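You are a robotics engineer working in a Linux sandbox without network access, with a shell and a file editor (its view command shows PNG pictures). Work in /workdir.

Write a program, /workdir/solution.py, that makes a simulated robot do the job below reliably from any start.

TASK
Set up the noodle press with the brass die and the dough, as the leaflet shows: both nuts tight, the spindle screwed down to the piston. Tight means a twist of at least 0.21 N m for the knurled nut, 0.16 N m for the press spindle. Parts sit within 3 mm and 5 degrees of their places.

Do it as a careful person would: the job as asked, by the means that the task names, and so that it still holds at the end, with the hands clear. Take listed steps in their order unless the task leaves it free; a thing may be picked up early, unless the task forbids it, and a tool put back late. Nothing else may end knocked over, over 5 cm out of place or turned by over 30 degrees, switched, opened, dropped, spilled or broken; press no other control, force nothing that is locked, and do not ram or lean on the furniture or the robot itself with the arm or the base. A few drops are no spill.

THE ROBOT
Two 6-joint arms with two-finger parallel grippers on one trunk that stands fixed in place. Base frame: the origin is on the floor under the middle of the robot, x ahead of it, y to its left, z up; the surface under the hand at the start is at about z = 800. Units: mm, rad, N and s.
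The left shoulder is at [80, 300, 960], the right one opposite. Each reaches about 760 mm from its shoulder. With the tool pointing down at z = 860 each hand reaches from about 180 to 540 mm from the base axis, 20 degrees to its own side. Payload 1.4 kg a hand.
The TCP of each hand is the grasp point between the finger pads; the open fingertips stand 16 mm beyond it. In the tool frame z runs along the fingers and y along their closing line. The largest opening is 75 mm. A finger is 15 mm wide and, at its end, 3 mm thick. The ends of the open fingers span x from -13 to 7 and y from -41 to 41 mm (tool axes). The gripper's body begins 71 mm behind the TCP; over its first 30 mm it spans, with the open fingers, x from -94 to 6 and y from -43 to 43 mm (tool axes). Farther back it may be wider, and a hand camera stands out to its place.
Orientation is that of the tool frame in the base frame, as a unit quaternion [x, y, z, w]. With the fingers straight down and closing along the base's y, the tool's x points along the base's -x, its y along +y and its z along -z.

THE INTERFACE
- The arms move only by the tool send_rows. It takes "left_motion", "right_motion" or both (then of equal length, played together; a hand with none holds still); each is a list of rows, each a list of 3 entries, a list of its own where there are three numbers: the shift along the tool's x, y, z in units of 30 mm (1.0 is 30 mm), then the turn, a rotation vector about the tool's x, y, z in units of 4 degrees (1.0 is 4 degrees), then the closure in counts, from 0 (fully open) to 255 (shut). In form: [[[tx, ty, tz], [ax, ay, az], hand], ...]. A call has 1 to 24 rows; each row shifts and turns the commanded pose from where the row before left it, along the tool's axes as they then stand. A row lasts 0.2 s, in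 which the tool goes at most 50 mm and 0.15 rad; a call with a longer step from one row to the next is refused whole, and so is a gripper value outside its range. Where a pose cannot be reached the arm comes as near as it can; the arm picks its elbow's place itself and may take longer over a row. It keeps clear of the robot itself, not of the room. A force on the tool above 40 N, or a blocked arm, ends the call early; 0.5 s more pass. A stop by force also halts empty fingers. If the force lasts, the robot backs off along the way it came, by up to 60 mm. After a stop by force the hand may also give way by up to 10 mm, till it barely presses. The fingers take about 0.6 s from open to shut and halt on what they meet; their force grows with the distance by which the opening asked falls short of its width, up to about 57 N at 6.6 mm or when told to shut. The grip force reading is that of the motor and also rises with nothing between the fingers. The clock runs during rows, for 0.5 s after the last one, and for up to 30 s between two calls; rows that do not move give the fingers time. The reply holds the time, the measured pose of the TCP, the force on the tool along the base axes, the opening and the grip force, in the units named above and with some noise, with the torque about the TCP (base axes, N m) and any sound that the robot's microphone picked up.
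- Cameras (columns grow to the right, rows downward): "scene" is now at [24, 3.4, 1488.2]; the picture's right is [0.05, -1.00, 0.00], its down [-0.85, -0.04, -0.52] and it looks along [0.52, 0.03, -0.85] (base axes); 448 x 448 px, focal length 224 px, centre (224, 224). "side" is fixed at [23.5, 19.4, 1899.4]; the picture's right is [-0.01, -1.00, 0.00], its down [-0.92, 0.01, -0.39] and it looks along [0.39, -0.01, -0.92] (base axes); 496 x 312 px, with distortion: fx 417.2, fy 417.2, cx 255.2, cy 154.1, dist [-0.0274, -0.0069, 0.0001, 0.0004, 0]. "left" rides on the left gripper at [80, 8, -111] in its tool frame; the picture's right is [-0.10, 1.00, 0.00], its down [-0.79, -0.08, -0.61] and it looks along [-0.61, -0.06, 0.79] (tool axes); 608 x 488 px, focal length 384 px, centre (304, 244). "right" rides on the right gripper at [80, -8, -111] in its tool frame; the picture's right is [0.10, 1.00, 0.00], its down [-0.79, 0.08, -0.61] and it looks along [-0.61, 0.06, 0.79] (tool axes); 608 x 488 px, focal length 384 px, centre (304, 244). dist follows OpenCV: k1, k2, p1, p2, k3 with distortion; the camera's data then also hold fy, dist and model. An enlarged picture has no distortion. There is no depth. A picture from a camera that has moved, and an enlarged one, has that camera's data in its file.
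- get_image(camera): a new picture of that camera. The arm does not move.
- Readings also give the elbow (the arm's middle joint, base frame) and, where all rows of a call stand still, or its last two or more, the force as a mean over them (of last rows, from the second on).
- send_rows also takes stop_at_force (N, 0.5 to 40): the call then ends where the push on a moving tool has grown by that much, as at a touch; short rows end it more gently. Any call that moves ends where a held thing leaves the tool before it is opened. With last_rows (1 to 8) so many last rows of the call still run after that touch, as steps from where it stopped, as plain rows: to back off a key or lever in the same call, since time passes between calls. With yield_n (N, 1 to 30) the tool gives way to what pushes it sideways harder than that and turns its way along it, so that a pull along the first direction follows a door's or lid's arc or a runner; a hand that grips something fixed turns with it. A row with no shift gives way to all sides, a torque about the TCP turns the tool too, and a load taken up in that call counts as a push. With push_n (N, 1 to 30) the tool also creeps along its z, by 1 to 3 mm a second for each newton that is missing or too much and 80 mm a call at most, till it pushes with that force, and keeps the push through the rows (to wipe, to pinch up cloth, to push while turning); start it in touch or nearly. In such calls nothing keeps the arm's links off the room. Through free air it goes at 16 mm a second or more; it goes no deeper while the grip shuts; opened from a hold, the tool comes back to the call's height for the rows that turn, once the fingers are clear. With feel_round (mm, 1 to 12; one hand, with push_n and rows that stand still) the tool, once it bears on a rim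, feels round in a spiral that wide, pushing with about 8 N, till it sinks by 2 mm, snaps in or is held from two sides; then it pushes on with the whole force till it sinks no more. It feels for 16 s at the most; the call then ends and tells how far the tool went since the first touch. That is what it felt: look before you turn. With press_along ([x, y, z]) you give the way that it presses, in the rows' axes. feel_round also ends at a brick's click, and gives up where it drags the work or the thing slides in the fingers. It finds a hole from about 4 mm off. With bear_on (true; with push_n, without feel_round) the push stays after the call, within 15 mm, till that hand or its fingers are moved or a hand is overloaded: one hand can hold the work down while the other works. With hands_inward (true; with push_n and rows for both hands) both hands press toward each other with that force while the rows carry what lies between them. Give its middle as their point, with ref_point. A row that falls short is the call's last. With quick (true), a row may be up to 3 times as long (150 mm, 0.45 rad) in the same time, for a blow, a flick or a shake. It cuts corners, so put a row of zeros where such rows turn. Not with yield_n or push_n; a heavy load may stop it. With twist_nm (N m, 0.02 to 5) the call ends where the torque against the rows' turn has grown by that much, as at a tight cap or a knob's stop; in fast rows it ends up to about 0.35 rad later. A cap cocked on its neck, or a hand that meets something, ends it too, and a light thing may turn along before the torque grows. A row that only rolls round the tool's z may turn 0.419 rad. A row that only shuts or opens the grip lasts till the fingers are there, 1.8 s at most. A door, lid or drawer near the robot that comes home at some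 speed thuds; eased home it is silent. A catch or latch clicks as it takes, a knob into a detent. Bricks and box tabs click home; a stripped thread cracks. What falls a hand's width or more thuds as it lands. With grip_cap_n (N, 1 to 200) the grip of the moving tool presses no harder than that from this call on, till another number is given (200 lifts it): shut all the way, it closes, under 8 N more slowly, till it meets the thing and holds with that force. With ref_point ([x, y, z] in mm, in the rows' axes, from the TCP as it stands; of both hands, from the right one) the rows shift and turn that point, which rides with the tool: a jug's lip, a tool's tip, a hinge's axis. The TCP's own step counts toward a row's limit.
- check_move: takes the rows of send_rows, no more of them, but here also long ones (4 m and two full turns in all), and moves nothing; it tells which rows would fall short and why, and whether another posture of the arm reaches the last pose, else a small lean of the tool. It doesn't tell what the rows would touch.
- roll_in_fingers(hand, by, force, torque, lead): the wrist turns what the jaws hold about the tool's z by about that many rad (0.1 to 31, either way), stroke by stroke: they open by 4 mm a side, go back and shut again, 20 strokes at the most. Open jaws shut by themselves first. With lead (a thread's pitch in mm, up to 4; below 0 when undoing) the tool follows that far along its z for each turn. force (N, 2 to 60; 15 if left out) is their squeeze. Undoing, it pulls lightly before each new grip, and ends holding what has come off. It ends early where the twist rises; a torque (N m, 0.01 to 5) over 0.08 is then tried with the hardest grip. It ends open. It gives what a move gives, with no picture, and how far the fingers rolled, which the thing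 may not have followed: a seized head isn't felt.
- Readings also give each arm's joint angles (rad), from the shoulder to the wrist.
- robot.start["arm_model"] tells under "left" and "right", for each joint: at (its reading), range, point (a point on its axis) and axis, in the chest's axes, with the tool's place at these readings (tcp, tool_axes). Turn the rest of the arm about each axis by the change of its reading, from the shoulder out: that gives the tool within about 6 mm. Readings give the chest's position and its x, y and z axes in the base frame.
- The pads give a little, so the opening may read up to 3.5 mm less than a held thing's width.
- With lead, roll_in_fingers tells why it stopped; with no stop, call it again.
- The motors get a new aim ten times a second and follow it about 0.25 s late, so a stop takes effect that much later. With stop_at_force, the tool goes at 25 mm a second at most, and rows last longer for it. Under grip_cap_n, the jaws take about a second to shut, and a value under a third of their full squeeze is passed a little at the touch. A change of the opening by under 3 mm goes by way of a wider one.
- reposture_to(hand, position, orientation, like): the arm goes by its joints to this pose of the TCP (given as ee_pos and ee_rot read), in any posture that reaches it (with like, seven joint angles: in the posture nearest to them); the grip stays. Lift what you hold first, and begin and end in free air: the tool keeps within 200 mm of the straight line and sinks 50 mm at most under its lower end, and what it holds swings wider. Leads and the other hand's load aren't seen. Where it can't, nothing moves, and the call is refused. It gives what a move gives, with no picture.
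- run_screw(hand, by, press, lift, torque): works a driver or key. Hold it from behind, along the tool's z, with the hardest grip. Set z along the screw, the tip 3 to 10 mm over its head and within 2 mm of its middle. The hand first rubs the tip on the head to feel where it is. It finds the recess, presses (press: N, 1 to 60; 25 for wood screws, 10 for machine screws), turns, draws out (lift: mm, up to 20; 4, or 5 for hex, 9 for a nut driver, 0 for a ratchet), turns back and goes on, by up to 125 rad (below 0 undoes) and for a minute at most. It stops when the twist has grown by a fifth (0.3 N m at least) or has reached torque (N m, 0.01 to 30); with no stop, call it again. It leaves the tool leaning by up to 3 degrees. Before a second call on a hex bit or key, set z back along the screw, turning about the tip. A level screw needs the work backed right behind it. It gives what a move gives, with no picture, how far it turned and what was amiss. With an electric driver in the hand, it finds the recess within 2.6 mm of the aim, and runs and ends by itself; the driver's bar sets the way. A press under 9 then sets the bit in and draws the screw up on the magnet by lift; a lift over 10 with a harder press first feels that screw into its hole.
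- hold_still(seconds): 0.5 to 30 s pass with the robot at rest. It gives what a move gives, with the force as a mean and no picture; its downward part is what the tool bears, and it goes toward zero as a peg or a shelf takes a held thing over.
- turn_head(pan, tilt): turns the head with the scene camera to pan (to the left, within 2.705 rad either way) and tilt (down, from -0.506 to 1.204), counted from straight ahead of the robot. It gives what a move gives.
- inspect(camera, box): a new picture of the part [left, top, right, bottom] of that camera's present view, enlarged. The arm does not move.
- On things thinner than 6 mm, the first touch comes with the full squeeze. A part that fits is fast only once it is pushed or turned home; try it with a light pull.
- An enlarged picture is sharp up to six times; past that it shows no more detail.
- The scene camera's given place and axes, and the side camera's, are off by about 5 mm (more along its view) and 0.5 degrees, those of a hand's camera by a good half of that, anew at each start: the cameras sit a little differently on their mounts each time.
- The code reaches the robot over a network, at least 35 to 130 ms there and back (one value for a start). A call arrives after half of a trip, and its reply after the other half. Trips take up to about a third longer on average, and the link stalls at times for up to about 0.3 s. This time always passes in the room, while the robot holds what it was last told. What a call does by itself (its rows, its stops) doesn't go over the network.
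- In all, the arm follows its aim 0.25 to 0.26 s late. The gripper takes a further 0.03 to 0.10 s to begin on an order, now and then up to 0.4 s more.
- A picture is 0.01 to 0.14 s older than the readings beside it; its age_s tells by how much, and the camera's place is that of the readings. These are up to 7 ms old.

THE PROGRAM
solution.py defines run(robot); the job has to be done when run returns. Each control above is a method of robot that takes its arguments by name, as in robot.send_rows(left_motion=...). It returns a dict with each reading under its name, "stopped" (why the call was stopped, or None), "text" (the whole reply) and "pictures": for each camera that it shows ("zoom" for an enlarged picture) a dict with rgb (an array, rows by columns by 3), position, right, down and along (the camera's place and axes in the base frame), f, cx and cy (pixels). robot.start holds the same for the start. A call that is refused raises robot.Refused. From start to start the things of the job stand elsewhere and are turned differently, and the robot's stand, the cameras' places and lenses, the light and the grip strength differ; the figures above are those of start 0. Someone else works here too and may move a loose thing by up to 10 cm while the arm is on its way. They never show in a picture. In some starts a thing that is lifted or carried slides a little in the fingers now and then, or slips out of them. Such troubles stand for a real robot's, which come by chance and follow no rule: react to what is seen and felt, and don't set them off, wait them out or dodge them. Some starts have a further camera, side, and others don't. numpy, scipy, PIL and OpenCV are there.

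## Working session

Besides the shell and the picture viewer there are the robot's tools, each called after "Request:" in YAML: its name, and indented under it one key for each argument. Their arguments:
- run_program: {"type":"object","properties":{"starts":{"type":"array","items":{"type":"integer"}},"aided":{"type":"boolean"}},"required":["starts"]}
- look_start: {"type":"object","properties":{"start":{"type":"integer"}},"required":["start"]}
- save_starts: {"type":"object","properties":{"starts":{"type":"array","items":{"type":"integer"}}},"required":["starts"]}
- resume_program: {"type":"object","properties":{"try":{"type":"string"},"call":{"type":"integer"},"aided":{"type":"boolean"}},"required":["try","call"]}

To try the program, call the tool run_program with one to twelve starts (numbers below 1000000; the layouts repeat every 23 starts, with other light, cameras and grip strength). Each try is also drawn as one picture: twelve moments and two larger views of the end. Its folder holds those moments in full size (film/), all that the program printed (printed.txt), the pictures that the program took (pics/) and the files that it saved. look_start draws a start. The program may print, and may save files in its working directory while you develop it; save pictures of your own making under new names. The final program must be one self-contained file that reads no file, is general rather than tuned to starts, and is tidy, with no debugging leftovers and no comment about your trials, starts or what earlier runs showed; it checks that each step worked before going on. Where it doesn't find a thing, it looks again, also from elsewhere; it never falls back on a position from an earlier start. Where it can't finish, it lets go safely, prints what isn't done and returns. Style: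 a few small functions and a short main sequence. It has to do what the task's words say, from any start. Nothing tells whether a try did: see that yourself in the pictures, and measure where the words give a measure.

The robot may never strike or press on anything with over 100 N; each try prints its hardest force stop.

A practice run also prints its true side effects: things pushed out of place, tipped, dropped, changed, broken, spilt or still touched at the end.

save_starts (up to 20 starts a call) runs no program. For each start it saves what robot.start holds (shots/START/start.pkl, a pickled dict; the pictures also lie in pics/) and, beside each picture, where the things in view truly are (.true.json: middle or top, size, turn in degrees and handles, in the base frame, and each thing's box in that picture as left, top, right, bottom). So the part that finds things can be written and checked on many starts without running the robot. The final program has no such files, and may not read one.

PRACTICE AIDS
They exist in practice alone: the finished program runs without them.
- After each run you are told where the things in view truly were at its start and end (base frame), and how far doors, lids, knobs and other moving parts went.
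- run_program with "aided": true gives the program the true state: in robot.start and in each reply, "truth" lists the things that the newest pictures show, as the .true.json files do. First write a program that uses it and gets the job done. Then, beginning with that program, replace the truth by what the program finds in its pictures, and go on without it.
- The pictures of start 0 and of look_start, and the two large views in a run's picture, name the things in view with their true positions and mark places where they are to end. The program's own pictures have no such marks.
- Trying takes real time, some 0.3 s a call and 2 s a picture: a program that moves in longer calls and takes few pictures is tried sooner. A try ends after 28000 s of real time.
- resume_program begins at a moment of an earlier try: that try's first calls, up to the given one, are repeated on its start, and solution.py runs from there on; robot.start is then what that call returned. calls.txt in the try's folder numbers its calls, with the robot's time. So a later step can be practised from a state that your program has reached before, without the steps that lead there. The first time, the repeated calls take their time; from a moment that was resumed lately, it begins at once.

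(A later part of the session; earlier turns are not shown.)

```bash
cd /workdir; ls; wc -l src/*.py dev/*.py; cat build.py
```

```text
build.py
dev
kin.py
lg.sh
mont.py
pics
runs
shots
solution.py
src
start0
v
   190 src/a_geometry.py
   104 src/b_parts.py
    93 src/c_belief.py
   280 src/d_vision.py
   265 src/e_arm.py
   175 src/f_cell.py
   128 src/g_find.py
   119 src/h_plan.py
   174 src/i_skills.py
   109 src/j_screw.py
   105 src/k_job.py
    39 dev/base0.py
    19 dev/c1.py
    23 dev/c2.py
    30 dev/c3.py
    24 dev/c4.py
    12 dev/c5.py
     7 dev/c6.py
     3 dev/c7.py
    14 dev/c8.py
    10 dev/c9.py
     8 dev/d1.py
    22 dev/d2.py
    20 dev/d3.py
    27 dev/d4.py
    13 dev/d5.py
    22 dev/e1.py
    26 dev/e2.py
    36 dev/e3.py
    30 dev/e4.py
    37 dev/e5.py
   206 dev/e6.py
     8 dev/ed.py
    11 dev/j1.py
    10 dev/j2.py
    24 dev/kin0.py
    45 dev/lib.py
    29 dev/m1.py
    22 dev/m2.py
     5 dev/m3.py
    61 dev/m4.py
    19 dev/m5.py
    40 dev/m6.py
    49 dev/m7.py
     1 dev/m8.py
    20 dev/m9.py
    28 dev/p1.py
     3 dev/p2.py
    14 dev/p3.py
     6 dev/p4.py
    13 dev/p5.py
    64 dev/sim.py
     7 dev/t1.py
    12 dev/t2.py
    36 dev/t3.py
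    16 dev/t4.py
    17 dev/t5.py
   147 dev/tail.py
   129 dev/vis0.py
  3206 total
import sys,glob,base64,zlib
# build.py [dev-main.py [checkpoint.pkl]]
s=''.join(open(f).read() for f in sorted(glob.glob('/workdir/src/[a-z]_*.py')))
if len(sys.argv)>1:
    s+='\n_run=globals().get("run")\n'+open('/workdir/dev/tail.py').read()
    if len(sys.argv)>2: s+='CK=zlib.decompress(base64.b64decode(%r))\n'%base64.b64encode(zlib.compress(open(sys.argv[2],'rb').read()))
    s+=open(sys.argv[1]).read()
else: s=''.join(l for l in s.splitlines(True) if not any(w in l for w in('view.tries','self.tries','view.result')))
compile(s,'solution.py','exec');open('/workdir/solution.py','w').write(s)
```

```bash
cd /workdir; cat src/a_geometry.py src/b_parts.py src/c_belief.py
```

```text
"""Sets up the noodle press: die, barrel, dough, piston, yoke, both nuts, spindle.

Every part has a small solid model. Its edges are matched in the pictures, and one Kalman
filter holds the poses of the parts together with the errors of the arms and the cameras.
The top of the press is too high for an upright tool, so the hands lean and turn the nuts
and the spindle in strokes about the thread's own axis.  Units: mm, rad, N.
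"""
from collections import namedtuple
from functools import cached_property

import cv2
import numpy as np
from scipy.linalg import block_diag
from scipy.spatial import ConvexHull, Delaunay
from scipy.spatial.transform import Rotation

DEG = np.pi / 180
UP = np.array([0., 0., 1.])
TABLE = 800.
ORIGIN = np.array([400., 0., 900.])     # twists are taken about this point


class Failed(Exception):
    """A step that could not be done."""


# ---------------------------------------------------------------- frames

def norm(v):
    return np.linalg.norm(v, axis=-1)


def rot(vector):
    return Rotation.from_rotvec(vector).as_matrix()


def rotvec(R):
    return Rotation.from_matrix(R).as_rotvec()


def frame(position=(0, 0, 0), R=np.eye(3)):
    T = np.eye(4)
    T[:3, :3], T[:3, 3] = R, position
    return T


def inv(T):
    return np.linalg.inv(T)


def apply(T, points):
    return np.asarray(points, float) @ np.swapaxes(T[..., :3, :3], -1, -2) + \
        (T[:3, 3] if T.ndim == 2 else T[:, None, :3, 3])


def turned(angle):
    return frame(R=rot(angle * UP))


def raised(T, height):
    return frame(height * UP) @ T


def heading(T):
    return np.arctan2(T[1, 0], T[0, 0])


def tilt(T):
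    return np.arccos(np.clip(T[2, 2], -1, 1))


def between(A, B, share):
    turn = rotvec(B[:3, :3] @ A[:3, :3].T)
    return frame(A[:3, 3] + share * (B[:3, 3] - A[:3, 3]), rot(share * turn) @ A[:3, :3])


# ---------------------------------------------------------------- solids

def ring(x, radius, z):
    """Points and tangents along a level circle."""
    t = np.linspace(0, 2 * np.pi, 56 if radius > 10 else 20, endpoint=False)
    return np.c_[x + radius * np.cos(t), radius * np.sin(t), z + 0 * t,
                 -np.sin(t), np.cos(t), 0 * t]


def line(a, b):
    """Points and tangents along a straight edge."""
    a, step = np.array(a, float), np.subtract(b, a)
    count = int(np.clip(norm(step) / 3, 3, 24))
    share = np.arange(1, count + 1)[:, None] / (count + 1)
    return np.c_[a + share * step, np.tile(step / norm(step), (count, 1))]


def cylinder_span(x, radius, start, way):
    """Where rays enter and leave an endless upright cylinder."""
    p, d = start[:, :2] - (x, 0), way[:, :2]
    a, b = (d * d).sum(1) + 1e-12, (p * d).sum(1)
    half = np.sqrt(np.maximum(b * b - a * ((p * p).sum(1) - radius ** 2), 0))
    return (-b - half) / a, (-b + half) / a


class Solid:
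    """A convex body within planes and, if it has a radius, a cylinder; it may have bores."""

    def __init__(self, colour, planes, corners, outline, radius=0, x=0, bores=()):
        self.colour, self.planes, self.corners = colour, np.array(planes, float), corners
        self.outline, self.radius, self.x, self.bores = outline, radius, x, bores

    def edges(self, eye):
        if not self.radius:
            return self.outline
        dx, dy = eye[0] - self.x, eye[1]
        side = np.arccos(min(1, self.radius / np.hypot(dx, dy)))
        low, high = self.corners[:, 2].min(), self.corners[:, 2].max()
        feet = [(self.x + self.radius * np.cos(t), self.radius * np.sin(t))
                for t in np.arctan2(dy, dx) + np.array([side, -side])]
        return self.outline + [line((*p, low), (*p, high)) for p in feet if high - low > 3]

    def blocks(self, start, way, length):
        rate = way @ self.planes[:, :3].T + 1e-12
        t = -(start @ self.planes[:, :3].T + self.planes[:, 3] + .05) / rate
        enter = np.where(rate < 0, t, 0).max(1).clip(0)
        leave = np.minimum(np.where(rate > 0, t, 1e4).min(1), length)
        if self.radius:
            first, last = cylinder_span(self.x, self.radius - .05, start, way)
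            enter, leave = np.maximum(enter, first), np.minimum(leave, last)
        hit = leave - enter > .3
        for x, radius in self.bores:
            first, last = cylinder_span(x, radius + .05, start, way)
            hit &= (first > enter + .2) | (last < leave - .2)
        return hit

    def distance(self, points):
        depth = points @ self.planes[:, :3].T + self.planes[:, 3]
        if self.radius:
            side = norm(points[..., :2] - (self.x, 0)) - self.radius
            depth = np.stack([depth.max(-1), side], -1)
        else:
            low, high = self.corners.min(0), self.corners.max(0)
            boxed = norm(np.maximum(np.maximum(low - points, points - high), 0))
            return np.where(boxed > 0, np.maximum(boxed, depth.max(-1)), depth.max(-1))
        return norm(depth.clip(0)) + depth.max(-1).clip(max=0)


class Bar(Solid):
    """A box with rounded edges; only its silhouette shows."""

    def __init__(self, colour, half, height, rounding):
        core = np.subtract(half, rounding)
        self.middle, self.rounding = height * UP, rounding
        outline = plate(colour, [core[:2]], height - core[2], height + core[2]).outline
        outline += [line(self.middle + core * (x, y, -1), self.middle + core * (x, y, 1))
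                    for x in (-1, 1) for y in (-1, 1)]
        body = plate(colour, [core[:2] + rounding / 2], *height + np.array([-1, 1]) * (core[2] + rounding / 2))
        super().__init__(colour, body.planes, body.corners, outline)

    def edges(self, eye):
        found = []
        for edge in self.outline:
            outward = np.sign(edge[0, :3] - self.middle) * (1 - abs(edge[0, 3:]))
            normal = np.cross(edge[0, 3:], edge[0, :3] - eye)
            normal *= np.sign(normal @ outward) / norm(normal)
            if (normal * outward > -1e-6).all():
                found.append(edge + np.r_[self.rounding * normal, 0, 0, 0])
        return found


def tube(colour, radius, low, high, bore=0, x=0, rims=(0, 1)):
    levels = [(low, high)[i] for i in rims]
    outline = [ring(x, r, z) for r in (radius, bore) if r for z in levels]
    corners = np.vstack([ring(x, radius, z)[::4, :3] for z in (low, high)])
    return Solid(colour, [(0, 0, 1, -high), (0, 0, -1, low)], corners, outline,
                 radius, x, [(x, bore)] if bore else [])


def plate(colour, quarter, low, high, bores=(), rims=(0, 1)):
    """A prism whose plan is the given quarter, mirrored both ways."""
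    q = np.array(quarter, float)
    plan = np.r_[q, q[::-1] * (-1, 1), -q, q[::-1] * (1, -1)]
    levels = [(low, high)[i] for i in rims]
    outline = [ring(x, r, z) for x, r in bores for z in levels]
    for a, b in zip(plan, np.roll(plan, -1, 0)):
        outline += [line((*a, z), (*b, z)) for z in levels]
    return hull(colour, [(*p, z) for p in plan for z in (low, high)], outline, bores)


def hull(colour, corners, outline=(), bores=()):
    planes = np.unique(ConvexHull(corners).equations.round(6), axis=0)
    return Solid(colour, planes, np.array(corners, float), list(outline), bores=bores)


# ---------------------------------------------------------------- the parts

POST, SHELF, SHOULDER, STUD = 68., 85., 174.3, 190.     # the stand: post distance and heights
FACE = [(-210, -96, 0), (210, -96, 0), (210, 55, 265), (-210, 55, 265)]     # of the leaflet


def cup(colour):
    return [tube(colour, 30, 6, 21, 27.7, rims=[1]), tube(colour, 30, 6, 9, rims=[0]),
            tube(colour, 23.5, 1.5, 6, rims=[]), tube(colour, 22.2, 0, 1.5, rims=[0])]


SHAPES = {
    'stand': [plate('green', [(89.3, 64.3)], 0, 15.8, rims=[1]),
              plate('green', [(80.8, 13.6), (20, 35.9)], SHELF - 7.5, SHELF, [(0, 24)])]
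    + [solid for x in (-POST, POST) for solid in (
        tube('any', 6.95, 16, SHELF - 7.5, x=x, rims=[0]),
        tube('any', 6.95, SHELF, SHOULDER, x=x),
        tube('any', 3.8, SHOULDER, STUD, x=x, rims=[]))],
    'die': cup('brass'),
    'spare die': cup('any'),
    'barrel': [tube('any', 26, 0, 85, 22.9)],
    'dough': [tube('any', 21, 3, 45), tube('any', 18, 0, 48)],
    'piston': [tube('blue', 22, 2, 14), tube('blue', 8, 14, 33.5), tube('blue', 20, 0, 2, rims=[])],
    'yoke': [plate('green', [(80.9, 13.9)], 0, 7.9, [(-POST, 4.8), (POST, 4.8)]),
             tube('brass', 13, 7.9, 18, 7.5)],
    'nut': [tube('black', 14.6, 5, 16, rims=[0]), tube('black', 13.9, 16, 16.8, 4.1, rims=[1]),
            tube('black', 10, 0, 5, rims=[])],
    'spindle': [Bar('red', (28, 8, 8), 76, 2.5), tube('thread', 5.3, 0, 68, rims=[])],
    'block': [plate('wood', [(40, 40)], 0, 12, rims=[1]), tube('wood', 18, 12, 45, 7.4)],
    'board': [plate('wood', [(35, 35)], 0, 8, rims=[1])],
    'leaflet': [hull('any', [(x, y, z) for x in (-210, 210) for y, z in ((-96, 0), (55, 265), (96, 0))],
                     [line(a, b) for a, b in zip(FACE, np.roll(FACE, 1, 0))])],
    'trunk': [plate('black', [(385, 172)], -100, 48)]
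    + [hull('black', [(side * 300 + x, y, z) for x in (-60, 60) for y in (0, -135) for z in (0, 210)])
       for side in (-1, 1)],
}

# How to hold a part: the fingertips' height on it, its width there, the squeeze.
GRIPS = {'die': (8.5, 60, 35), 'barrel': (62, 52, 45), 'dough': (33, 42, 15), 'piston': (20, 16, 30),
         'yoke': (7.5, 26, 55), 'nut': (5.5, 29.5, 57), 'spindle': (67, 56, 50)}

# Where a part goes, as heights on the stand: of its foot at first touch, at release and at rest.
FLOOR = SHELF + 3
SEATS = {'die': (SHELF, SHELF - 6, SHELF - 6), 'barrel': (SHELF + 15, FLOOR, FLOOR),
         'dough': (FLOOR + 85, FLOOR + 55, FLOOR), 'piston': (FLOOR + 85, FLOOR + 66, FLOOR + 48),
         'yoke': (STUD, SHOULDER, SHOULDER), 'nut': (STUD, STUD - 2, SHOULDER + 8),
         'spindle': (SHOULDER + 18, SHOULDER + 16, FLOOR + 82)}

# A thread's pitch, and the twist in N m that counts as tight.
THREADS = {'nut': (1.25, .21), 'spindle': (5., .16)}


def headings(first, last, step, pose=np.eye(4)):
    return [turned(angle * DEG) @ pose for angle in range(first, last, step)]


def lying(radius, middle):
    return frame((0, middle, radius), rot([np.pi / 2, 0, 0]))


# The ways in which things may rest on the table, apart from upright and round.
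RESTS = {'stand': headings(0, 180, 5), 'yoke': headings(0, 180, 4), 'leaflet': headings(-130, -50, 2),
         'block': headings(0, 90, 6), 'board': headings(0, 90, 6), 'spindle': headings(0, 180, 9)}
TOPPLED = {'barrel': headings(0, 180, 9, lying(26, 42)), 'dough': headings(0, 180, 12, lying(21, 24)),
           'spindle': headings(0, 360, 6, lying(7, 76))}

TIP = np.array([6.5, 0, 15.5])      # the fingers' lowest corner when the tool leans

# A finger in sections: tool z, near and far tool x, thickness.
FINGER = [(15.5, 6.5, -3, 3), (-8, 7, -23, 9), (-46, 8, -48, 26), (-70, 8, -92, 26)]


def hand_solids(opening):
    solids = [hull('black', [(x, y, z) for x in (8, -94) for y in (-62, 62) for z in (-62, -100)]),
              tube('black', 38, -250, -100, x=-42, rims=[])]
    for side in (-1, 1):
        for pair in zip(FINGER, FINGER[1:]):
            solids.append(hull('black', [(x, side * (opening / 2 + y), z)
                                         for z, near, far, thick in pair
                                         for x in (near + .7, far - .7) for y in (-.7, thick + .7)]))
    return solids


def finger_outline(opening):
    """The fingers' edges as the hand's own camera sees them."""
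    inner = [(-8.3, 0, 13.1), (-25.2, 0, -10.4), (-46.2, 0, -42.4)]
    outer = [(6.3, 2.6, 13.1), (6.3, 7.1, -12.2), (6.3, 15.7, -32.4)]
    edges = [line(*(np.add(pair, (0, opening / 2, 0)) * (1, side, 1)))
             for side in (-1, 1) for run in (inner, outer) for pair in zip(run, run[1:])]
    return [hull('black', np.r_[np.eye(3), [(0, 0, 0)]] - 500 * UP, edges)]


def hand_balls(opening, side):
    """Balls (x, y, z, radius) that fill the hand, its camera and its wrist."""
    levels = np.array([14, 8, 1, -8, -18, -30, -44, -58])
    near, far, thick = (np.interp(-levels, -np.array(FINGER)[:, 0], column)
                        for column in np.array(FINGER).T[1:])
    balls = [np.c_[x, way * (opening + thick) / 2, levels, thick / 2]
             for way in (-1, 1) for x in (near - thick / 2, far + thick / 2)]
    balls += [[(x, y, -84, 23)] for x in (-74, -12) for y in (-42, 0, 42)]
    return np.vstack(balls + [[(80, 8 * side, -114, 28), (45, 0, -120, 16), (-42, 0, -135, 45),
                               (55, 0, -72, 12), (32, 0, -40, 8)]])


# ---------------------------------------------------------------- what is known, and how well

class Belief:
    """One Gaussian over the values of all blocks (poses and arm errors)."""

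    def __init__(self):
        self.blocks, self.cov = [], np.zeros((0, 0))

    def add(self, block, sigma):
        block.slots = np.arange(len(sigma)) + len(self.cov)
        self.blocks.append(block)
        self.cov = block_diag(self.cov, np.diag(np.square(sigma)))

    def loosen(self, slots, root, keep=1.):
        self.cov[slots] *= np.reshape(keep, (-1, 1))
        self.cov[:, slots] *= keep
        self.cov[np.ix_(slots, slots)] += root @ root.T

    def root(self):
        scale = np.sqrt(np.diag(self.cov)) + 1e-12
        values, vectors = np.linalg.eigh(self.cov / np.outer(scale, scale))
        return scale[:, None] * (vectors * np.sqrt(values.clip(0)))[:, values > 1e-10]

    def values(self):
        return [block.value for block in self.blocks]

    def set(self, values, change=None):
        for block, value in zip(self.blocks, values):
            block.value = value if change is None else block.changed(value, change[block.slots])


def spread(across, along, lean=0., spin=0.):
    """Standard deviations of a pose in its own axes: two in mm, two in degrees."""
    return np.array([across, across, along, lean * DEG, lean * DEG, spin * DEG])


class Node:
    """An uncertain pose, given in the frame of its parent."""

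    def __init__(self, belief, parent, value, sigma):
        self.belief, self.parent, self.value = belief, parent, value
        belief.add(self, sigma)

    @staticmethod
    def changed(value, change):
        return value @ frame(change[:3], rot(change[3:]))

    def pose(self):
        return self.parent.pose() @ self.value if self.parent else self.value

    def jacobian(self):
        J = self.parent.jacobian() if self.parent else np.zeros((6, len(self.belief.cov)))
        T = self.pose()
        R = T[:3, :3]
        J[:, self.slots] = np.block([[R, np.cross(R.T, ORIGIN - T[:3, 3]).T], [0 * R, R]])
        return J

    def put(self, parent, pose, sigma):
        """Starts afresh from this pose in the base frame."""
        self.parent, self.value = parent, inv(parent.pose()) @ pose
        self.belief.loosen(self.slots, np.diag(sigma), keep=0.)

    def freedom(self):
        """Takes from a change of pose what a grip forbids: a held part slides only between the pads."""
        if not isinstance(self.parent, Arm):
            return np.eye(6)
        closing = np.outer(self.value[1, :3], self.value[1, :3])
        return block_diag(np.eye(3) - .85 * closing, .3 * np.eye(3) + .7 * closing)

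    def loosen(self, sigma):
        self.belief.loosen(self.slots, self.freedom() * sigma)


class Part(Node):
    def __init__(self, belief, name, kind):
        super().__init__(belief, None, np.eye(4), np.zeros(6))
        self.name, self.kind = name, kind
        self.share, self.missed = 0., []    # how well it matched when found; where a hand missed it

    @property
    def solids(self):
        return SHAPES[self.kind]

    @property
    def known(self):
        return self.parent is not None

    def corners(self):
        return np.vstack([solid.corners for solid in self.solids])

    def middle(self):
        return apply(self.pose(), (self.corners().min(0) + self.corners().max(0)) / 2)
```

```bash
cd /workdir; cat src/d_vision.py src/f_cell.py
```

```text
# ---------------------------------------------------------------- pictures

def ramp(x, low, high):
    return np.clip((x - low) / (high - low), 0, 1)


def colour_cast(rgb):
    """The tint of a wide picture, as the log gain of each channel: most bright things here are grey."""
    level = np.log(np.reshape(rgb, (-1, 3))[::5] + 8.)
    bright = level[(level.mean(1) > np.median(level)) & (level.max(1) < 5.5)]
    return np.median(np.r_[bright - bright[:, 1:2], np.zeros((100, 3))], 0).astype(np.float32)


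def colour_maps(rgb, cast):
    """How well each pixel agrees with each material's colour, from 0 to 1."""
    level = np.log(cv2.GaussianBlur(rgb.astype(np.float32), (0, 0), .8) * np.exp(-cast) + 8)
    red, blue = level[..., 0] - level[..., 1], level[..., 2] - level[..., 1]
    return {'any': np.ones_like(red), 'thread': np.ones_like(red),
            'green': ramp(-red, .03, .2) * ramp(-blue, -.25, -.1),
            'brass': ramp(np.exp(level[..., 1]) * (1 - np.exp(blue)), 14, 32) * ramp(-red, -.65, -.45),
            'wood': ramp(-blue, .25, .45) * ramp(red, .12, .25) * ramp(-red, -.9, -.7),
            'blue': ramp(blue, .1, .3) * ramp(-red, .1, .3),
            'red': ramp(red, .45, .75),
            'black': ramp(-level.max(2), -5.1, -4.4) * ramp(-abs(red - .15), -.55, -.35)
            * ramp(-blue, -.5, -.3)}


class View:
    """A picture, together with the node of the camera that took it."""

    def __init__(self, picture, camera):
        self.camera, self.rgb = camera, np.asarray(picture['rgb'])
        self.f, self.centre = picture['f'], np.array([picture['cx'], picture['cy']]) - .5
        self.size = np.array(self.rgb.shape[1::-1])
        self.cache = {}
        self.tries = []

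    @cached_property
    def image(self):
        return cv2.GaussianBlur(16 * np.sqrt(self.rgb.astype(np.float32) + 12), (0, 0), .7)

    @cached_property
    def colours(self):
        return colour_maps(self.rgb, self.camera.cast)

    @cached_property
    def half(self):
        cx, cy = (self.centre + .5) / 2
        rgb = cv2.resize(self.rgb, None, fx=.5, fy=.5, interpolation=cv2.INTER_AREA)
        return View(dict(rgb=rgb, f=self.f / 2, cx=cx, cy=cy), self.camera)

    def cut(self, points):
        """The part of the picture round these points."""
        pixels = self.project(points)
        low = np.clip(pixels.min(0) - 20, 0, self.size - 40).astype(int)
        high = np.clip(pixels.max(0) + 20, low + 40, self.size).astype(int)
        cx, cy = self.centre + .5 - low
        return View(dict(rgb=self.rgb[low[1]:high[1], low[0]:high[0]], f=self.f, cx=cx, cy=cy), self.camera)

    def project(self, points):
        seen = apply(inv(self.camera.pose()), points)
        return self.centre + self.f * seen[..., :2] / np.maximum(seen[..., 2:], 1)

    def contains(self, pixels, margin=4):
        return ((pixels > margin) & (pixels < self.size - 1 - margin)).all(-1)

    def sample(self, image, pixels):
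        grid = pixels.astype(np.float32)
        return cv2.remap(image, grid[..., 0], grid[..., 1], cv2.INTER_LINEAR,
                         borderMode=cv2.BORDER_REPLICATE)

    def edge_maps(self, colour, blur):
        """For eight directions, how near each pixel is to an edge beside that colour."""
        if 'edges' not in self.cache:
            gx, gy = (cv2.Sobel(self.image, cv2.CV_32F, *d) / 8 for d in ((1, 0), (0, 1)))
            xx, xy, yy = ((a * b).sum(2) for a, b in ((gx, gx), (gx, gy), (gy, gy)))
            slope = np.array([np.sqrt(abs(xx * c * c + 2 * xy * c * s + yy * s * s)) for c, s in
                              np.float32([(np.cos(a), np.sin(a)) for a in np.arange(8) * np.pi / 8])])
            slope = (slope - 1.5 * np.roll(slope, 4, 0) - .8).clip(0)
            self.cache['edges'] = slope / (slope + 6)
        if (colour, blur) not in self.cache:
            beside = .2 + .8 * cv2.dilate(self.colours[colour], np.ones((5, 5)))
            maps = np.array([cv2.GaussianBlur(m * beside, (0, 0), blur) for m in self.cache['edges']])
            maps[:, [0, -1]] = maps[:, :, [0, -1]] = 0
            self.cache[colour, blur] = np.minimum(maps * np.hypot(blur, 1.2), 1).astype(np.float16)
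        return self.cache[colour, blur]

    def support(self, edges, pixels, blur):
        """The mean edge response for each of many placings (pixels: placings, points, 2)."""
        u, v = np.moveaxis(np.clip(pixels + .5, 0, self.size - 1).astype(int), -1, 0)
        way = np.round(np.arctan2(edges.normal[:, 1], edges.normal[:, 0]) * 8 / np.pi).astype(int) % 8
        total = 0.
        for colour in set(edges.colour):
            own = edges.colour == colour
            total += self.edge_maps(colour, blur)[way[own], v[:, own], u[:, own]].sum(1, dtype=float)
        return total / len(way)

    def nearest_edges(self, edges, reach):
        """Searches across the model's edges: the offset to a real edge, and its strength."""
        steps = np.arange(-reach - 3, reach + 3.01, .5)
        across = edges.pixel[:, None] + steps[:, None] * edges.normal[:, None]
        along = edges.normal[:, None, ::-1] * (1, -1)
        profile = sum(self.sample(self.image, across + k * along) for k in (-1.2, 0, 1.2)) / 3
        slope = norm(profile[:, 5:-3] - profile[:, 3:-5])[:, 1:-1]
        beside = np.zeros(across.shape[:2])
        for colour in set(edges.colour):
            own = edges.colour == colour
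            beside[own] = self.sample(self.colours[colour], across[own])
        beside = .2 + .8 * np.maximum(beside[:, 1:-11], beside[:, 11:-1])
        left, middle, right, steps = slope[:, :-2], slope[:, 1:-1], slope[:, 2:], steps[6:-6]
        strength = ramp(middle, 2, 10) * beside * (middle > left) * (middle >= right)
        merit = strength * np.minimum(middle, 40) ** .5 * np.exp(-2 * (steps / reach) ** 2)
        best = np.arange(len(merit)), merit.argmax(1)
        bend = np.minimum(left[best] - 2 * middle[best] + right[best], -1e-6)
        return steps[best[1]] + np.clip((left[best] - right[best]) / bend / 4, -.3, .3), strength[best]


class Edges:
    """The points of some parts' edges that a view should show."""

    def __init__(self, view, parts, others=(), most=None):
        eye = view.camera.pose()[:3, 3]
        bodies = [(body.solids, body.pose()) for body in (*parts, *others)]
        rows, colour, owner = [], [], []
        for index, (solids, T) in enumerate(bodies[:len(parts)]):
            sharp = view.f > 2 * norm(T[:3, 3] - eye)           # a thread then has no plain outline
            for solid in solids:
                for edge in () if sharp and solid.colour == 'thread' else solid.edges(apply(inv(T), eye)):
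                    rows.append(np.c_[apply(T, edge[:, :3]), edge[:, 3:] @ T[:3, :3].T,
                                      np.full(len(edge), len(rows))])
                    colour += [solid.colour] * len(edge)
                    owner += [index] * len(edge)
        rows = np.vstack(rows)
        shown = np.flatnonzero(view.contains(view.project(rows[:, :3])))
        for solids, T in bodies:
            start = apply(inv(T), rows[shown, :3])
            way = apply(inv(T), eye) - start
            length = norm(way)
            free = np.ones(len(shown), bool)
            for solid in solids:
                if solid.distance(apply(inv(T), eye)) > 0:
                    free &= ~solid.blocks(start, way / length[:, None], length)
            shown = shown[free]
        if most:
            shown = shown[::len(shown) // most + 1]
        self.parts, self.point, self.group = parts, rows[shown, :3], rows[shown, 6].astype(int)
        self.colour, self.owner = np.array(colour)[shown], np.array(owner)[shown]
        self.pixel = view.project(self.point)
        tangent = view.project(self.point + .1 * rows[shown, 3:6]) - self.pixel
        self.stretch = 10 * norm(tangent)                       # pixels per mm along the edge
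        self.normal = tangent[:, ::-1] * (-1, 1) / (norm(tangent)[:, None] + 1e-9)
        self.scale = view.f / norm(self.point - eye)            # pixels per mm

    def swelling(self):
        """How far each edge would shift if its part were a little larger than its model."""
        columns = np.zeros((len(self.point), len(self.parts)))
        for index in set(self.owner):
            own = self.owner == index
            outward = self.pixel[own] - self.pixel[own].mean(0)
            columns[own, index] = (self.normal[own] * outward).sum(1) / (norm(outward).mean() + 1)
        return .4 * self.scale[:, None] * columns

    def jacobian(self, view):
        """How each pixel (points, 2) moves with the belief's state."""
        T = view.camera.pose()
        seen = apply(inv(T), self.point)
        rate = (T[:3, :2].T - (seen[:, :2] / seen[:, 2:])[..., None] * T[:3, 2]) \
            * (view.f / seen[:, 2])[:, None, None]
        twist = np.concatenate([rate, np.cross((self.point - ORIGIN)[:, None], rate)], 2)
        relative = np.array([part.jacobian() for part in self.parts]) - view.camera.jacobian()
        return twist @ relative[self.owner]


def anneal(view, edges, J):
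    """A random search, coarse to fine, for the state that lays the edges on the picture's."""
    _, gain, basis = np.linalg.svd(J.reshape(-1, J.shape[2]), full_matrices=False)
    gain /= np.sqrt(len(J))
    basis, gain = basis[gain > .3], gain[gain > .3]
    if not len(gain):
        return np.zeros(J.shape[2])
    J = (J @ basis.T).reshape(-1, len(gain)).T.astype(np.float32)
    random = np.random.default_rng(0)
    blurs = [b for b in (8, 5, 3) if gain[0] > 2 * b] + [1.8, 1.]
    tries = 1.2 * random.normal(size=(6000 if gain[0] > 6 else 1500, len(gain)))
    for blur in np.repeat(blurs, 2):
        pixels = edges.pixel + (tries @ J).reshape(len(tries), -1, 2)
        merit = 150 * view.support(edges, pixels, blur) - (tries ** 2).sum(1) / 2
        best = tries[np.argsort(-merit)[:50]]
        jitter = np.minimum(.6 * blur / gain, .6) * random.uniform(.2, 1.3, (1200, 1))
        tries = np.r_[best, np.repeat(best, 24, 0) + jitter * random.normal(size=jitter.shape)]
    return best[0] @ basis


def align(view, parts, others, root):
    """The state that best explains a picture, given the root of its covariance: the shares of all
    edges and of the first part's that match, the change of state, and the information gained."""
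    belief = view.camera.belief
    before, edges = belief.values(), Edges(view, parts, others, most=160)
    if len(edges.point) < 16:
        return 0., 0., None, None
    state = anneal(view, edges, edges.jacobian(view) @ root)
    for reach in (4, 3, 2.5, 2, 2):
        belief.set(before, root @ state)
        edges = Edges(view, parts, others)
        if len(edges.point) < 16:
            belief.set(before)
            return 0., 0., None, None
        slack = np.hypot(.3, .15 * edges.scale)                 # the models' own error, pixels
        reach += round(2 * np.median(slack) - .8)
        offset, strength = view.nearest_edges(edges, reach)
        match = strength / (1 + (offset / (.35 * reach)) ** 2) ** 2
        fellows = np.bincount(edges.group, match)[edges.group]
        weight = match / (.5 / np.minimum(edges.stretch, 1) + .5 * fellows * slack ** 2)
        rates = (edges.normal[:, :, None] * edges.jacobian(view)).sum(1)
        sizes, J = edges.swelling(), rates @ root
        weighted = weight * rates.T - (weight * rates.T) @ sizes @ np.linalg.solve(
            weight * sizes.T @ sizes + np.eye(len(parts)), weight * sizes.T)
        state = np.linalg.solve(root.T @ weighted @ J + np.eye(len(state)),
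                                root.T @ weighted @ (offset + J @ state))
    belief.set(before)
    view.tries.append((edges, match, state))
    own = match[edges.owner == 0]
    return match.mean(), own.sum() / max(len(own), 16), root @ state, weighted @ rates


def fit(view, parts, others=(), need=.25, stray=np.zeros(6)):
    """Corrects the belief by one picture, unless fewer edges match than needed. A poor match is
    tried again, allowing for twice the errors and for the first part having strayed.
    Returns the share of the first part's edges that matched."""
    belief = view.camera.belief
    root = belief.root()
    share, own, change, information = align(view, parts, others, root)
    if min(share, own) < .45:
        ray = apply(inv(parts[0].pose()), view.camera.pose()[:3, 3])
        seen = np.eye(3) - np.outer(ray, ray) / (ray @ ray) * (norm(ray) > 300)     # depth is not, from afar
        loose = np.eye(len(root))[:, parts[0].slots] @ parts[0].freedom() @ block_diag(seen, np.eye(3)) * stray
        second = align(view, parts, others, np.c_[2 * root, loose])
        if second[0] + second[1] > share + own + .12:
            share, own, change, information = second
            root = np.c_[root, loose]
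    view.result = share, own, change
    if share < need:
        return 0.
    belief.set(belief.values(), change)
    belief.cov = root @ np.linalg.solve(root.T @ information @ root + np.eye(root.shape[1]), root.T)
    if parts[0].kind == 'spindle':
        fit_thread(view, parts[0])
    return own


def fit_thread(view, spindle):
    """Corrects the belief by where the spindle's thread shows, which is known by its pitch."""
    belief, T, eye = spindle.belief, spindle.pose(), view.camera.pose()[:3, 3]
    side = np.cross(T[:3, 2], eye - T[:3, 3])
    if view.f * norm(side) < 1.2 * norm(eye - T[:3, 3]) ** 2:
        return
    side /= norm(side)
    heights, steps = np.arange(0, 68, .5), np.arange(-30, 30.1, .25)
    pixels = view.project(apply(T, heights[:, None] * UP)[:, None] + steps[:, None] * side)
    strip = view.sample(view.image, pixels).mean(2)
    rows, offsets = [], []
    for first in range(2, 96, 13):
        band = slice(first, first + 40)
        waves = [abs(np.hanning(40) * np.exp(2j * np.pi * heights[band] / pitch) @ strip[band]) / 10
                 for pitch in (THREADS['spindle'][0], 10)]
        stripes = ramp(waves[0] - .5 * waves[1], 2, 8) * view.contains(pixels[band]).all(0)
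        across = abs(np.arange(-10, 10.1, .25))
        score = np.convolve(stripes, np.where(across < 7, 1, -1) / 55, 'same')
        if score.max() > .5:
            offsets.append(steps[score > score.max() - .08].mean())
            point = apply(T, heights[band].mean() * UP)
            rows.append(np.r_[side, np.cross(point - ORIGIN, side)]
                        @ (spindle.jacobian() - view.camera.jacobian()))
    view.result += (np.round(offsets, 1),)
    if len(rows) > 1 and abs(np.diff(offsets)).max() < 3:
        J = np.array(rows)
        gain = belief.cov @ J.T @ inv(J @ belief.cov @ J.T + .5 * np.eye(len(J)))
        belief.set(belief.values(), gain @ offsets)
        belief.cov -= gain @ J @ belief.cov


# ---------------------------------------------------------------- the work cell

SIGHT = np.array([-.36, 0, .93])        # a hand camera's line of sight clear of the fingers
SEEN = .15                              # the share of its edges that a part shows at the least


class Cell:
    """The robot, the things before it, and the ways to see them and to move among them."""

    def __init__(self, robot):
        self.robot, self.belief = robot, Belief()
        self.lenses, self.busy, self.absent = robot.start['pictures'], None, set()
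        self.footing = []                   # points where things have stood, so on the table
        self.table = Node(self.belief, None, raised(np.eye(4), TABLE), spread(0, 1.5))
        self.arms = [Arm(robot, self.belief, name) for name in ('left', 'right')]
        self.parts = {name: Part(self.belief, name, name.replace('second ', ''))
                      for name in (*SHAPES, 'second nut')}
        self.parts['trunk'].put(self.table, self.table.pose() @ turned(np.pi / 2), np.zeros(6))
        robot.turn_head(pan=0., tilt=1.)
        picture = robot.get_image(camera='scene')['pictures']['scene']
        self.head = Node(self.belief, None, camera_pose(picture), spread(4, 6, .5, .5))
        self.head.cast = colour_cast(picture['rgb'])

    def known(self, but=()):
        return [part for part in self.parts.values() if part.known and part not in but]

    def view(self, arm=None, points=None):
        """A picture from a hand or the head, enlarged to hold the points if any are given."""
        name, camera = (arm.name, arm.camera) if arm else ('scene', self.head)
        if points is None:
            picture = self.robot.get_image(camera=name)['pictures'][name]
            camera.cast = .7 * camera.cast + .3 * colour_cast(picture['rgb'])
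        else:
            lens, seen = self.lenses[name], apply(inv(camera.pose()), points)
            size = np.array(lens['rgb'].shape[1::-1])
            pixels = size / 2 + lens['f'] * seen[:, :2] / np.maximum(seen[:, 2:], 1)
            half = size / 2 * np.clip(((np.ptp(pixels, axis=0) + 16) / size).max(), 1 / 6, 1)
            middle = np.clip((pixels.min(0) + pixels.max(0)) / 2, half, size - half)
            box = np.r_[np.ceil(middle - half), middle + half].astype(int).tolist()
            picture = self.robot.inspect(camera=name, box=box)['pictures']['zoom']
        if arm:
            arm.locate(camera_pose(picture) @ inv(arm.mount))
        return View(picture, camera)

    def mosaic(self):
        """A sharp picture of the work area, put together from close-ups by the head."""
        lens = self.lenses['scene']
        size = np.array(lens['rgb'].shape[1::-1])
        seen = apply(inv(self.head.pose()), [(x, y, TABLE) for x in (170, 760) for y in (-530, 530)])
        pixels = np.clip(size / 2 + lens['f'] * seen[:, :2] / seen[:, 2:], 0, size)
        side = size // 5
        count = np.ceil(np.ptp(pixels, axis=0) / side).clip(1, 5).astype(int)
        first = np.clip((pixels.min(0) + pixels.max(0) - count * side) / 2, 0, size - count * side).astype(int)
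        corners = [[first + side * (i, j) for i in range(count[0])] for j in range(count[1])]
        tiles = [[self.robot.inspect(camera='scene', box=np.r_[c, c + side].tolist())['pictures']['zoom']
                  for c in row] for row in corners]
        rgb = np.vstack([np.hstack([tile['rgb'] for tile in row]) for row in tiles])
        return View(dict(tiles[0][0], rgb=rgb), self.head)

    def match(self, view, parts, need=.2, stray=np.zeros(6)):
        return fit(view, list(dict.fromkeys(parts)), self.known(but=parts) + self.arms, need, stray)

    def look(self, arm, *parts, stray=np.zeros(6)):
        """Corrects the belief by a hand's picture of these parts; tells whether the first was there."""
        return self.match(self.view(arm), parts, stray=stray) >= SEEN

    def press(self):
        """The stand and what is on it."""
        stand = self.parts['stand']
        return [part for part in self.parts.values() if stand in (part, part.parent)]

    def gaps(self, points, ignore=()):
        """How far each point is from the nearest thing."""
        gaps = np.full(points.shape[:-1], 85.)
        bodies = [(part, part.pose()) for part in self.known(but=ignore)]
        for part, pose in bodies + [(arm, arm.parked) for arm in self.arms if arm not in ignore]:
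            local, corners = apply(inv(pose), points), part.corners()
            near = ((local > corners.min(0) - 100) & (local < corners.max(0) + 100)).all(-1)
            for solid in part.solids if near.any() else ():
                margin = 45 * (part in self.arms)           # the robot keeps its arms apart
                gaps[near] = np.minimum(gaps[near], solid.distance(local[near]) - margin)
        return gaps

    def clearance(self, arm, q, opening, ignore=(), load=True):
        """For each set of readings, the least gap between the arm with its load and the rest."""
        tool, joints, _ = arm.chain(arm.true(q))
        balls = hand_balls(opening, arm.side)
        if arm.held and load:
            corners = apply(arm.held.value, arm.held.corners())
            balls = np.r_[balls, np.c_[corners, np.ones(len(corners))]]
        links = [joints[:, 4], joints[:, 3]] + [joints[:, 3] + k * (joints[:, 2] - joints[:, 3])
                                                for k in (.25, .5)]
        points = np.concatenate([apply(tool, balls[:, :3]), np.stack(links, 1)], 1)
        if not load:                                # at work the fingers may be just above things
            points[:, :32, 2] += np.tile([10, 8, 5, 2, 0, 0, 0, 0], 4)
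        gaps = np.minimum(self.gaps(points, (arm, arm.held, *ignore)), points[..., 2] - self.table.pose()[2, 3])
        return (gaps - np.r_[balls[:, 3], np.full(len(links), 45)]).min(1)

    def vantage(self, arm, middle, distance, like=None, ignore=()):
        """Readings, near to `like`, from which the hand's camera has a free view of a point."""
        turns = [leaning(azimuth, lean) for lean in LEANS[:-2] for azimuth in AZIMUTHS]
        tools = np.array([frame(middle - R @ (distance * SIGHT + arm.mount[:3, 3]), R) for R in turns])
        q, room = arm.angles(tools)
        if room.max() <= 0:
            raise Failed(f'the {arm.name} hand cannot reach')
        q, eyes = q[room > 0], apply(tools[room > 0], arm.mount[None, :3, 3])
        sight = self.gaps(middle + np.linspace(.1, .9, 17)[:, None] * (eyes - middle), (arm, arm.held, *ignore))
        cost = norm(q - (arm.q if like is None else like)) + (12 - sight.min(1)).clip(0) / 15 \
            + (30 - self.clearance(arm, q, arm.opening)).clip(0) / 8
        return q[cost.argmin()]

    def route(self, arm, goal):
        """The best of some ways over and round things to these readings."""
        best = np.inf, None
        for rise, fall, fold in np.ndindex(5, 5, 3):
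            up = np.eye(6)[1] * -.15
            stations = np.array([arm.q, arm.q + rise * up, goal + fall * up, goal])
            stations[1:3, 1:3] += fold * np.array([-.2, .2])
            path = np.vstack([np.linspace(a, b, n, endpoint=False) for a, b, n in
                              zip(stations, stations[1:], (5, 16, 5))] + [goal])
            steps = norm(np.diff(arm.chain(path)[0][:, :3, 3], axis=0))
            if steps.sum() > best[0] or ((path < arm.range[:, 0]) | (path > arm.range[:, 1])).any():
                continue
            gaps = self.clearance(arm, path, arm.opening)
            cost = steps.sum() + steps @ (35 - np.minimum(gaps[1:], gaps[:-1])).clip(0) ** 2 / 30
            if cost < best[0] and gaps.min() >= min(3, gaps[0] - 1, gaps[-1] - 1):
                best = cost, path
        if best[1] is None:
            raise Failed(f'the {arm.name} hand finds no free way')
        return best[1][1:]

    def travel(self, arm, goal, speed=40.):
        stopped = arm.sweep(self.route(arm, goal), speed)
        if stopped == 'out of reach':
            arm.sweep(self.route(arm, goal), speed)
        elif stopped:
            raise Failed(f'the {arm.name} hand was stopped on its way')

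    def park(self, arm):
        """Takes an arm aside, to where its camera watches the press."""
        q = PARKED + np.random.default_rng(0).uniform(-1, 1, (6000, 6)) * (.2, .2, .3, .33, .5, .3)
        cost, tools = norm(q - PARKED) / 8, arm.chain(arm.true(q))[0]
        if self.parts['stand'].known:
            seen = apply(inv(tools), [apply(self.parts['stand'].pose(), 170 * UP)])[:, 0]
            sight = seen - arm.mount[:3, 3]
            cost += norm(sight / norm(sight)[:, None] - (-.28, 0, .96)) - norm(seen).clip(max=350) / 1500
        if norm(q[cost.argmin()] - arm.q) > .25:
            self.travel(arm, q[cost.argmin()])
        arm.parked = arm.pose()
        if self.busy is arm:
            self.busy = None

    def watch(self, arm, part, place, stray=np.zeros(6)):
        """Corrects the belief by a close-up, from a hand or the head, of a part and its place."""
        points = np.r_[apply(part.pose(), part.corners()), [place]]
        points = np.r_[points + 18, points - 18]
        return self.match(self.view(arm, points), [part, *self.press()], stray=stray) >= SEEN

    def use(self, arm):
        """Clears the other arm away; an arm's first job is to look at the stand, to learn its errors."""
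        other, stand = self.arms[arm is self.arms[0]], self.parts['stand']
        if self.busy is not arm:
            self.park(other)
            self.look(other, *self.press())
        self.busy = arm
        if not arm.checked:
            dx, dy, _ = stand.pose()[:3, 3] - arm.points[0]
            like = frame(stand.pose()[:3, 3] + 250 * UP, leaning(np.arctan2(dy, dx), 35 * DEG))
            like = arm.solve(like @ frame(-200 * UP))[0][0]
            self.travel(arm, self.vantage(arm, stand.middle(), 380, like, self.press()))
            if not self.look(arm, *self.press()):
                raise Failed('the stand is not where it was')
            arm.checked = True
```

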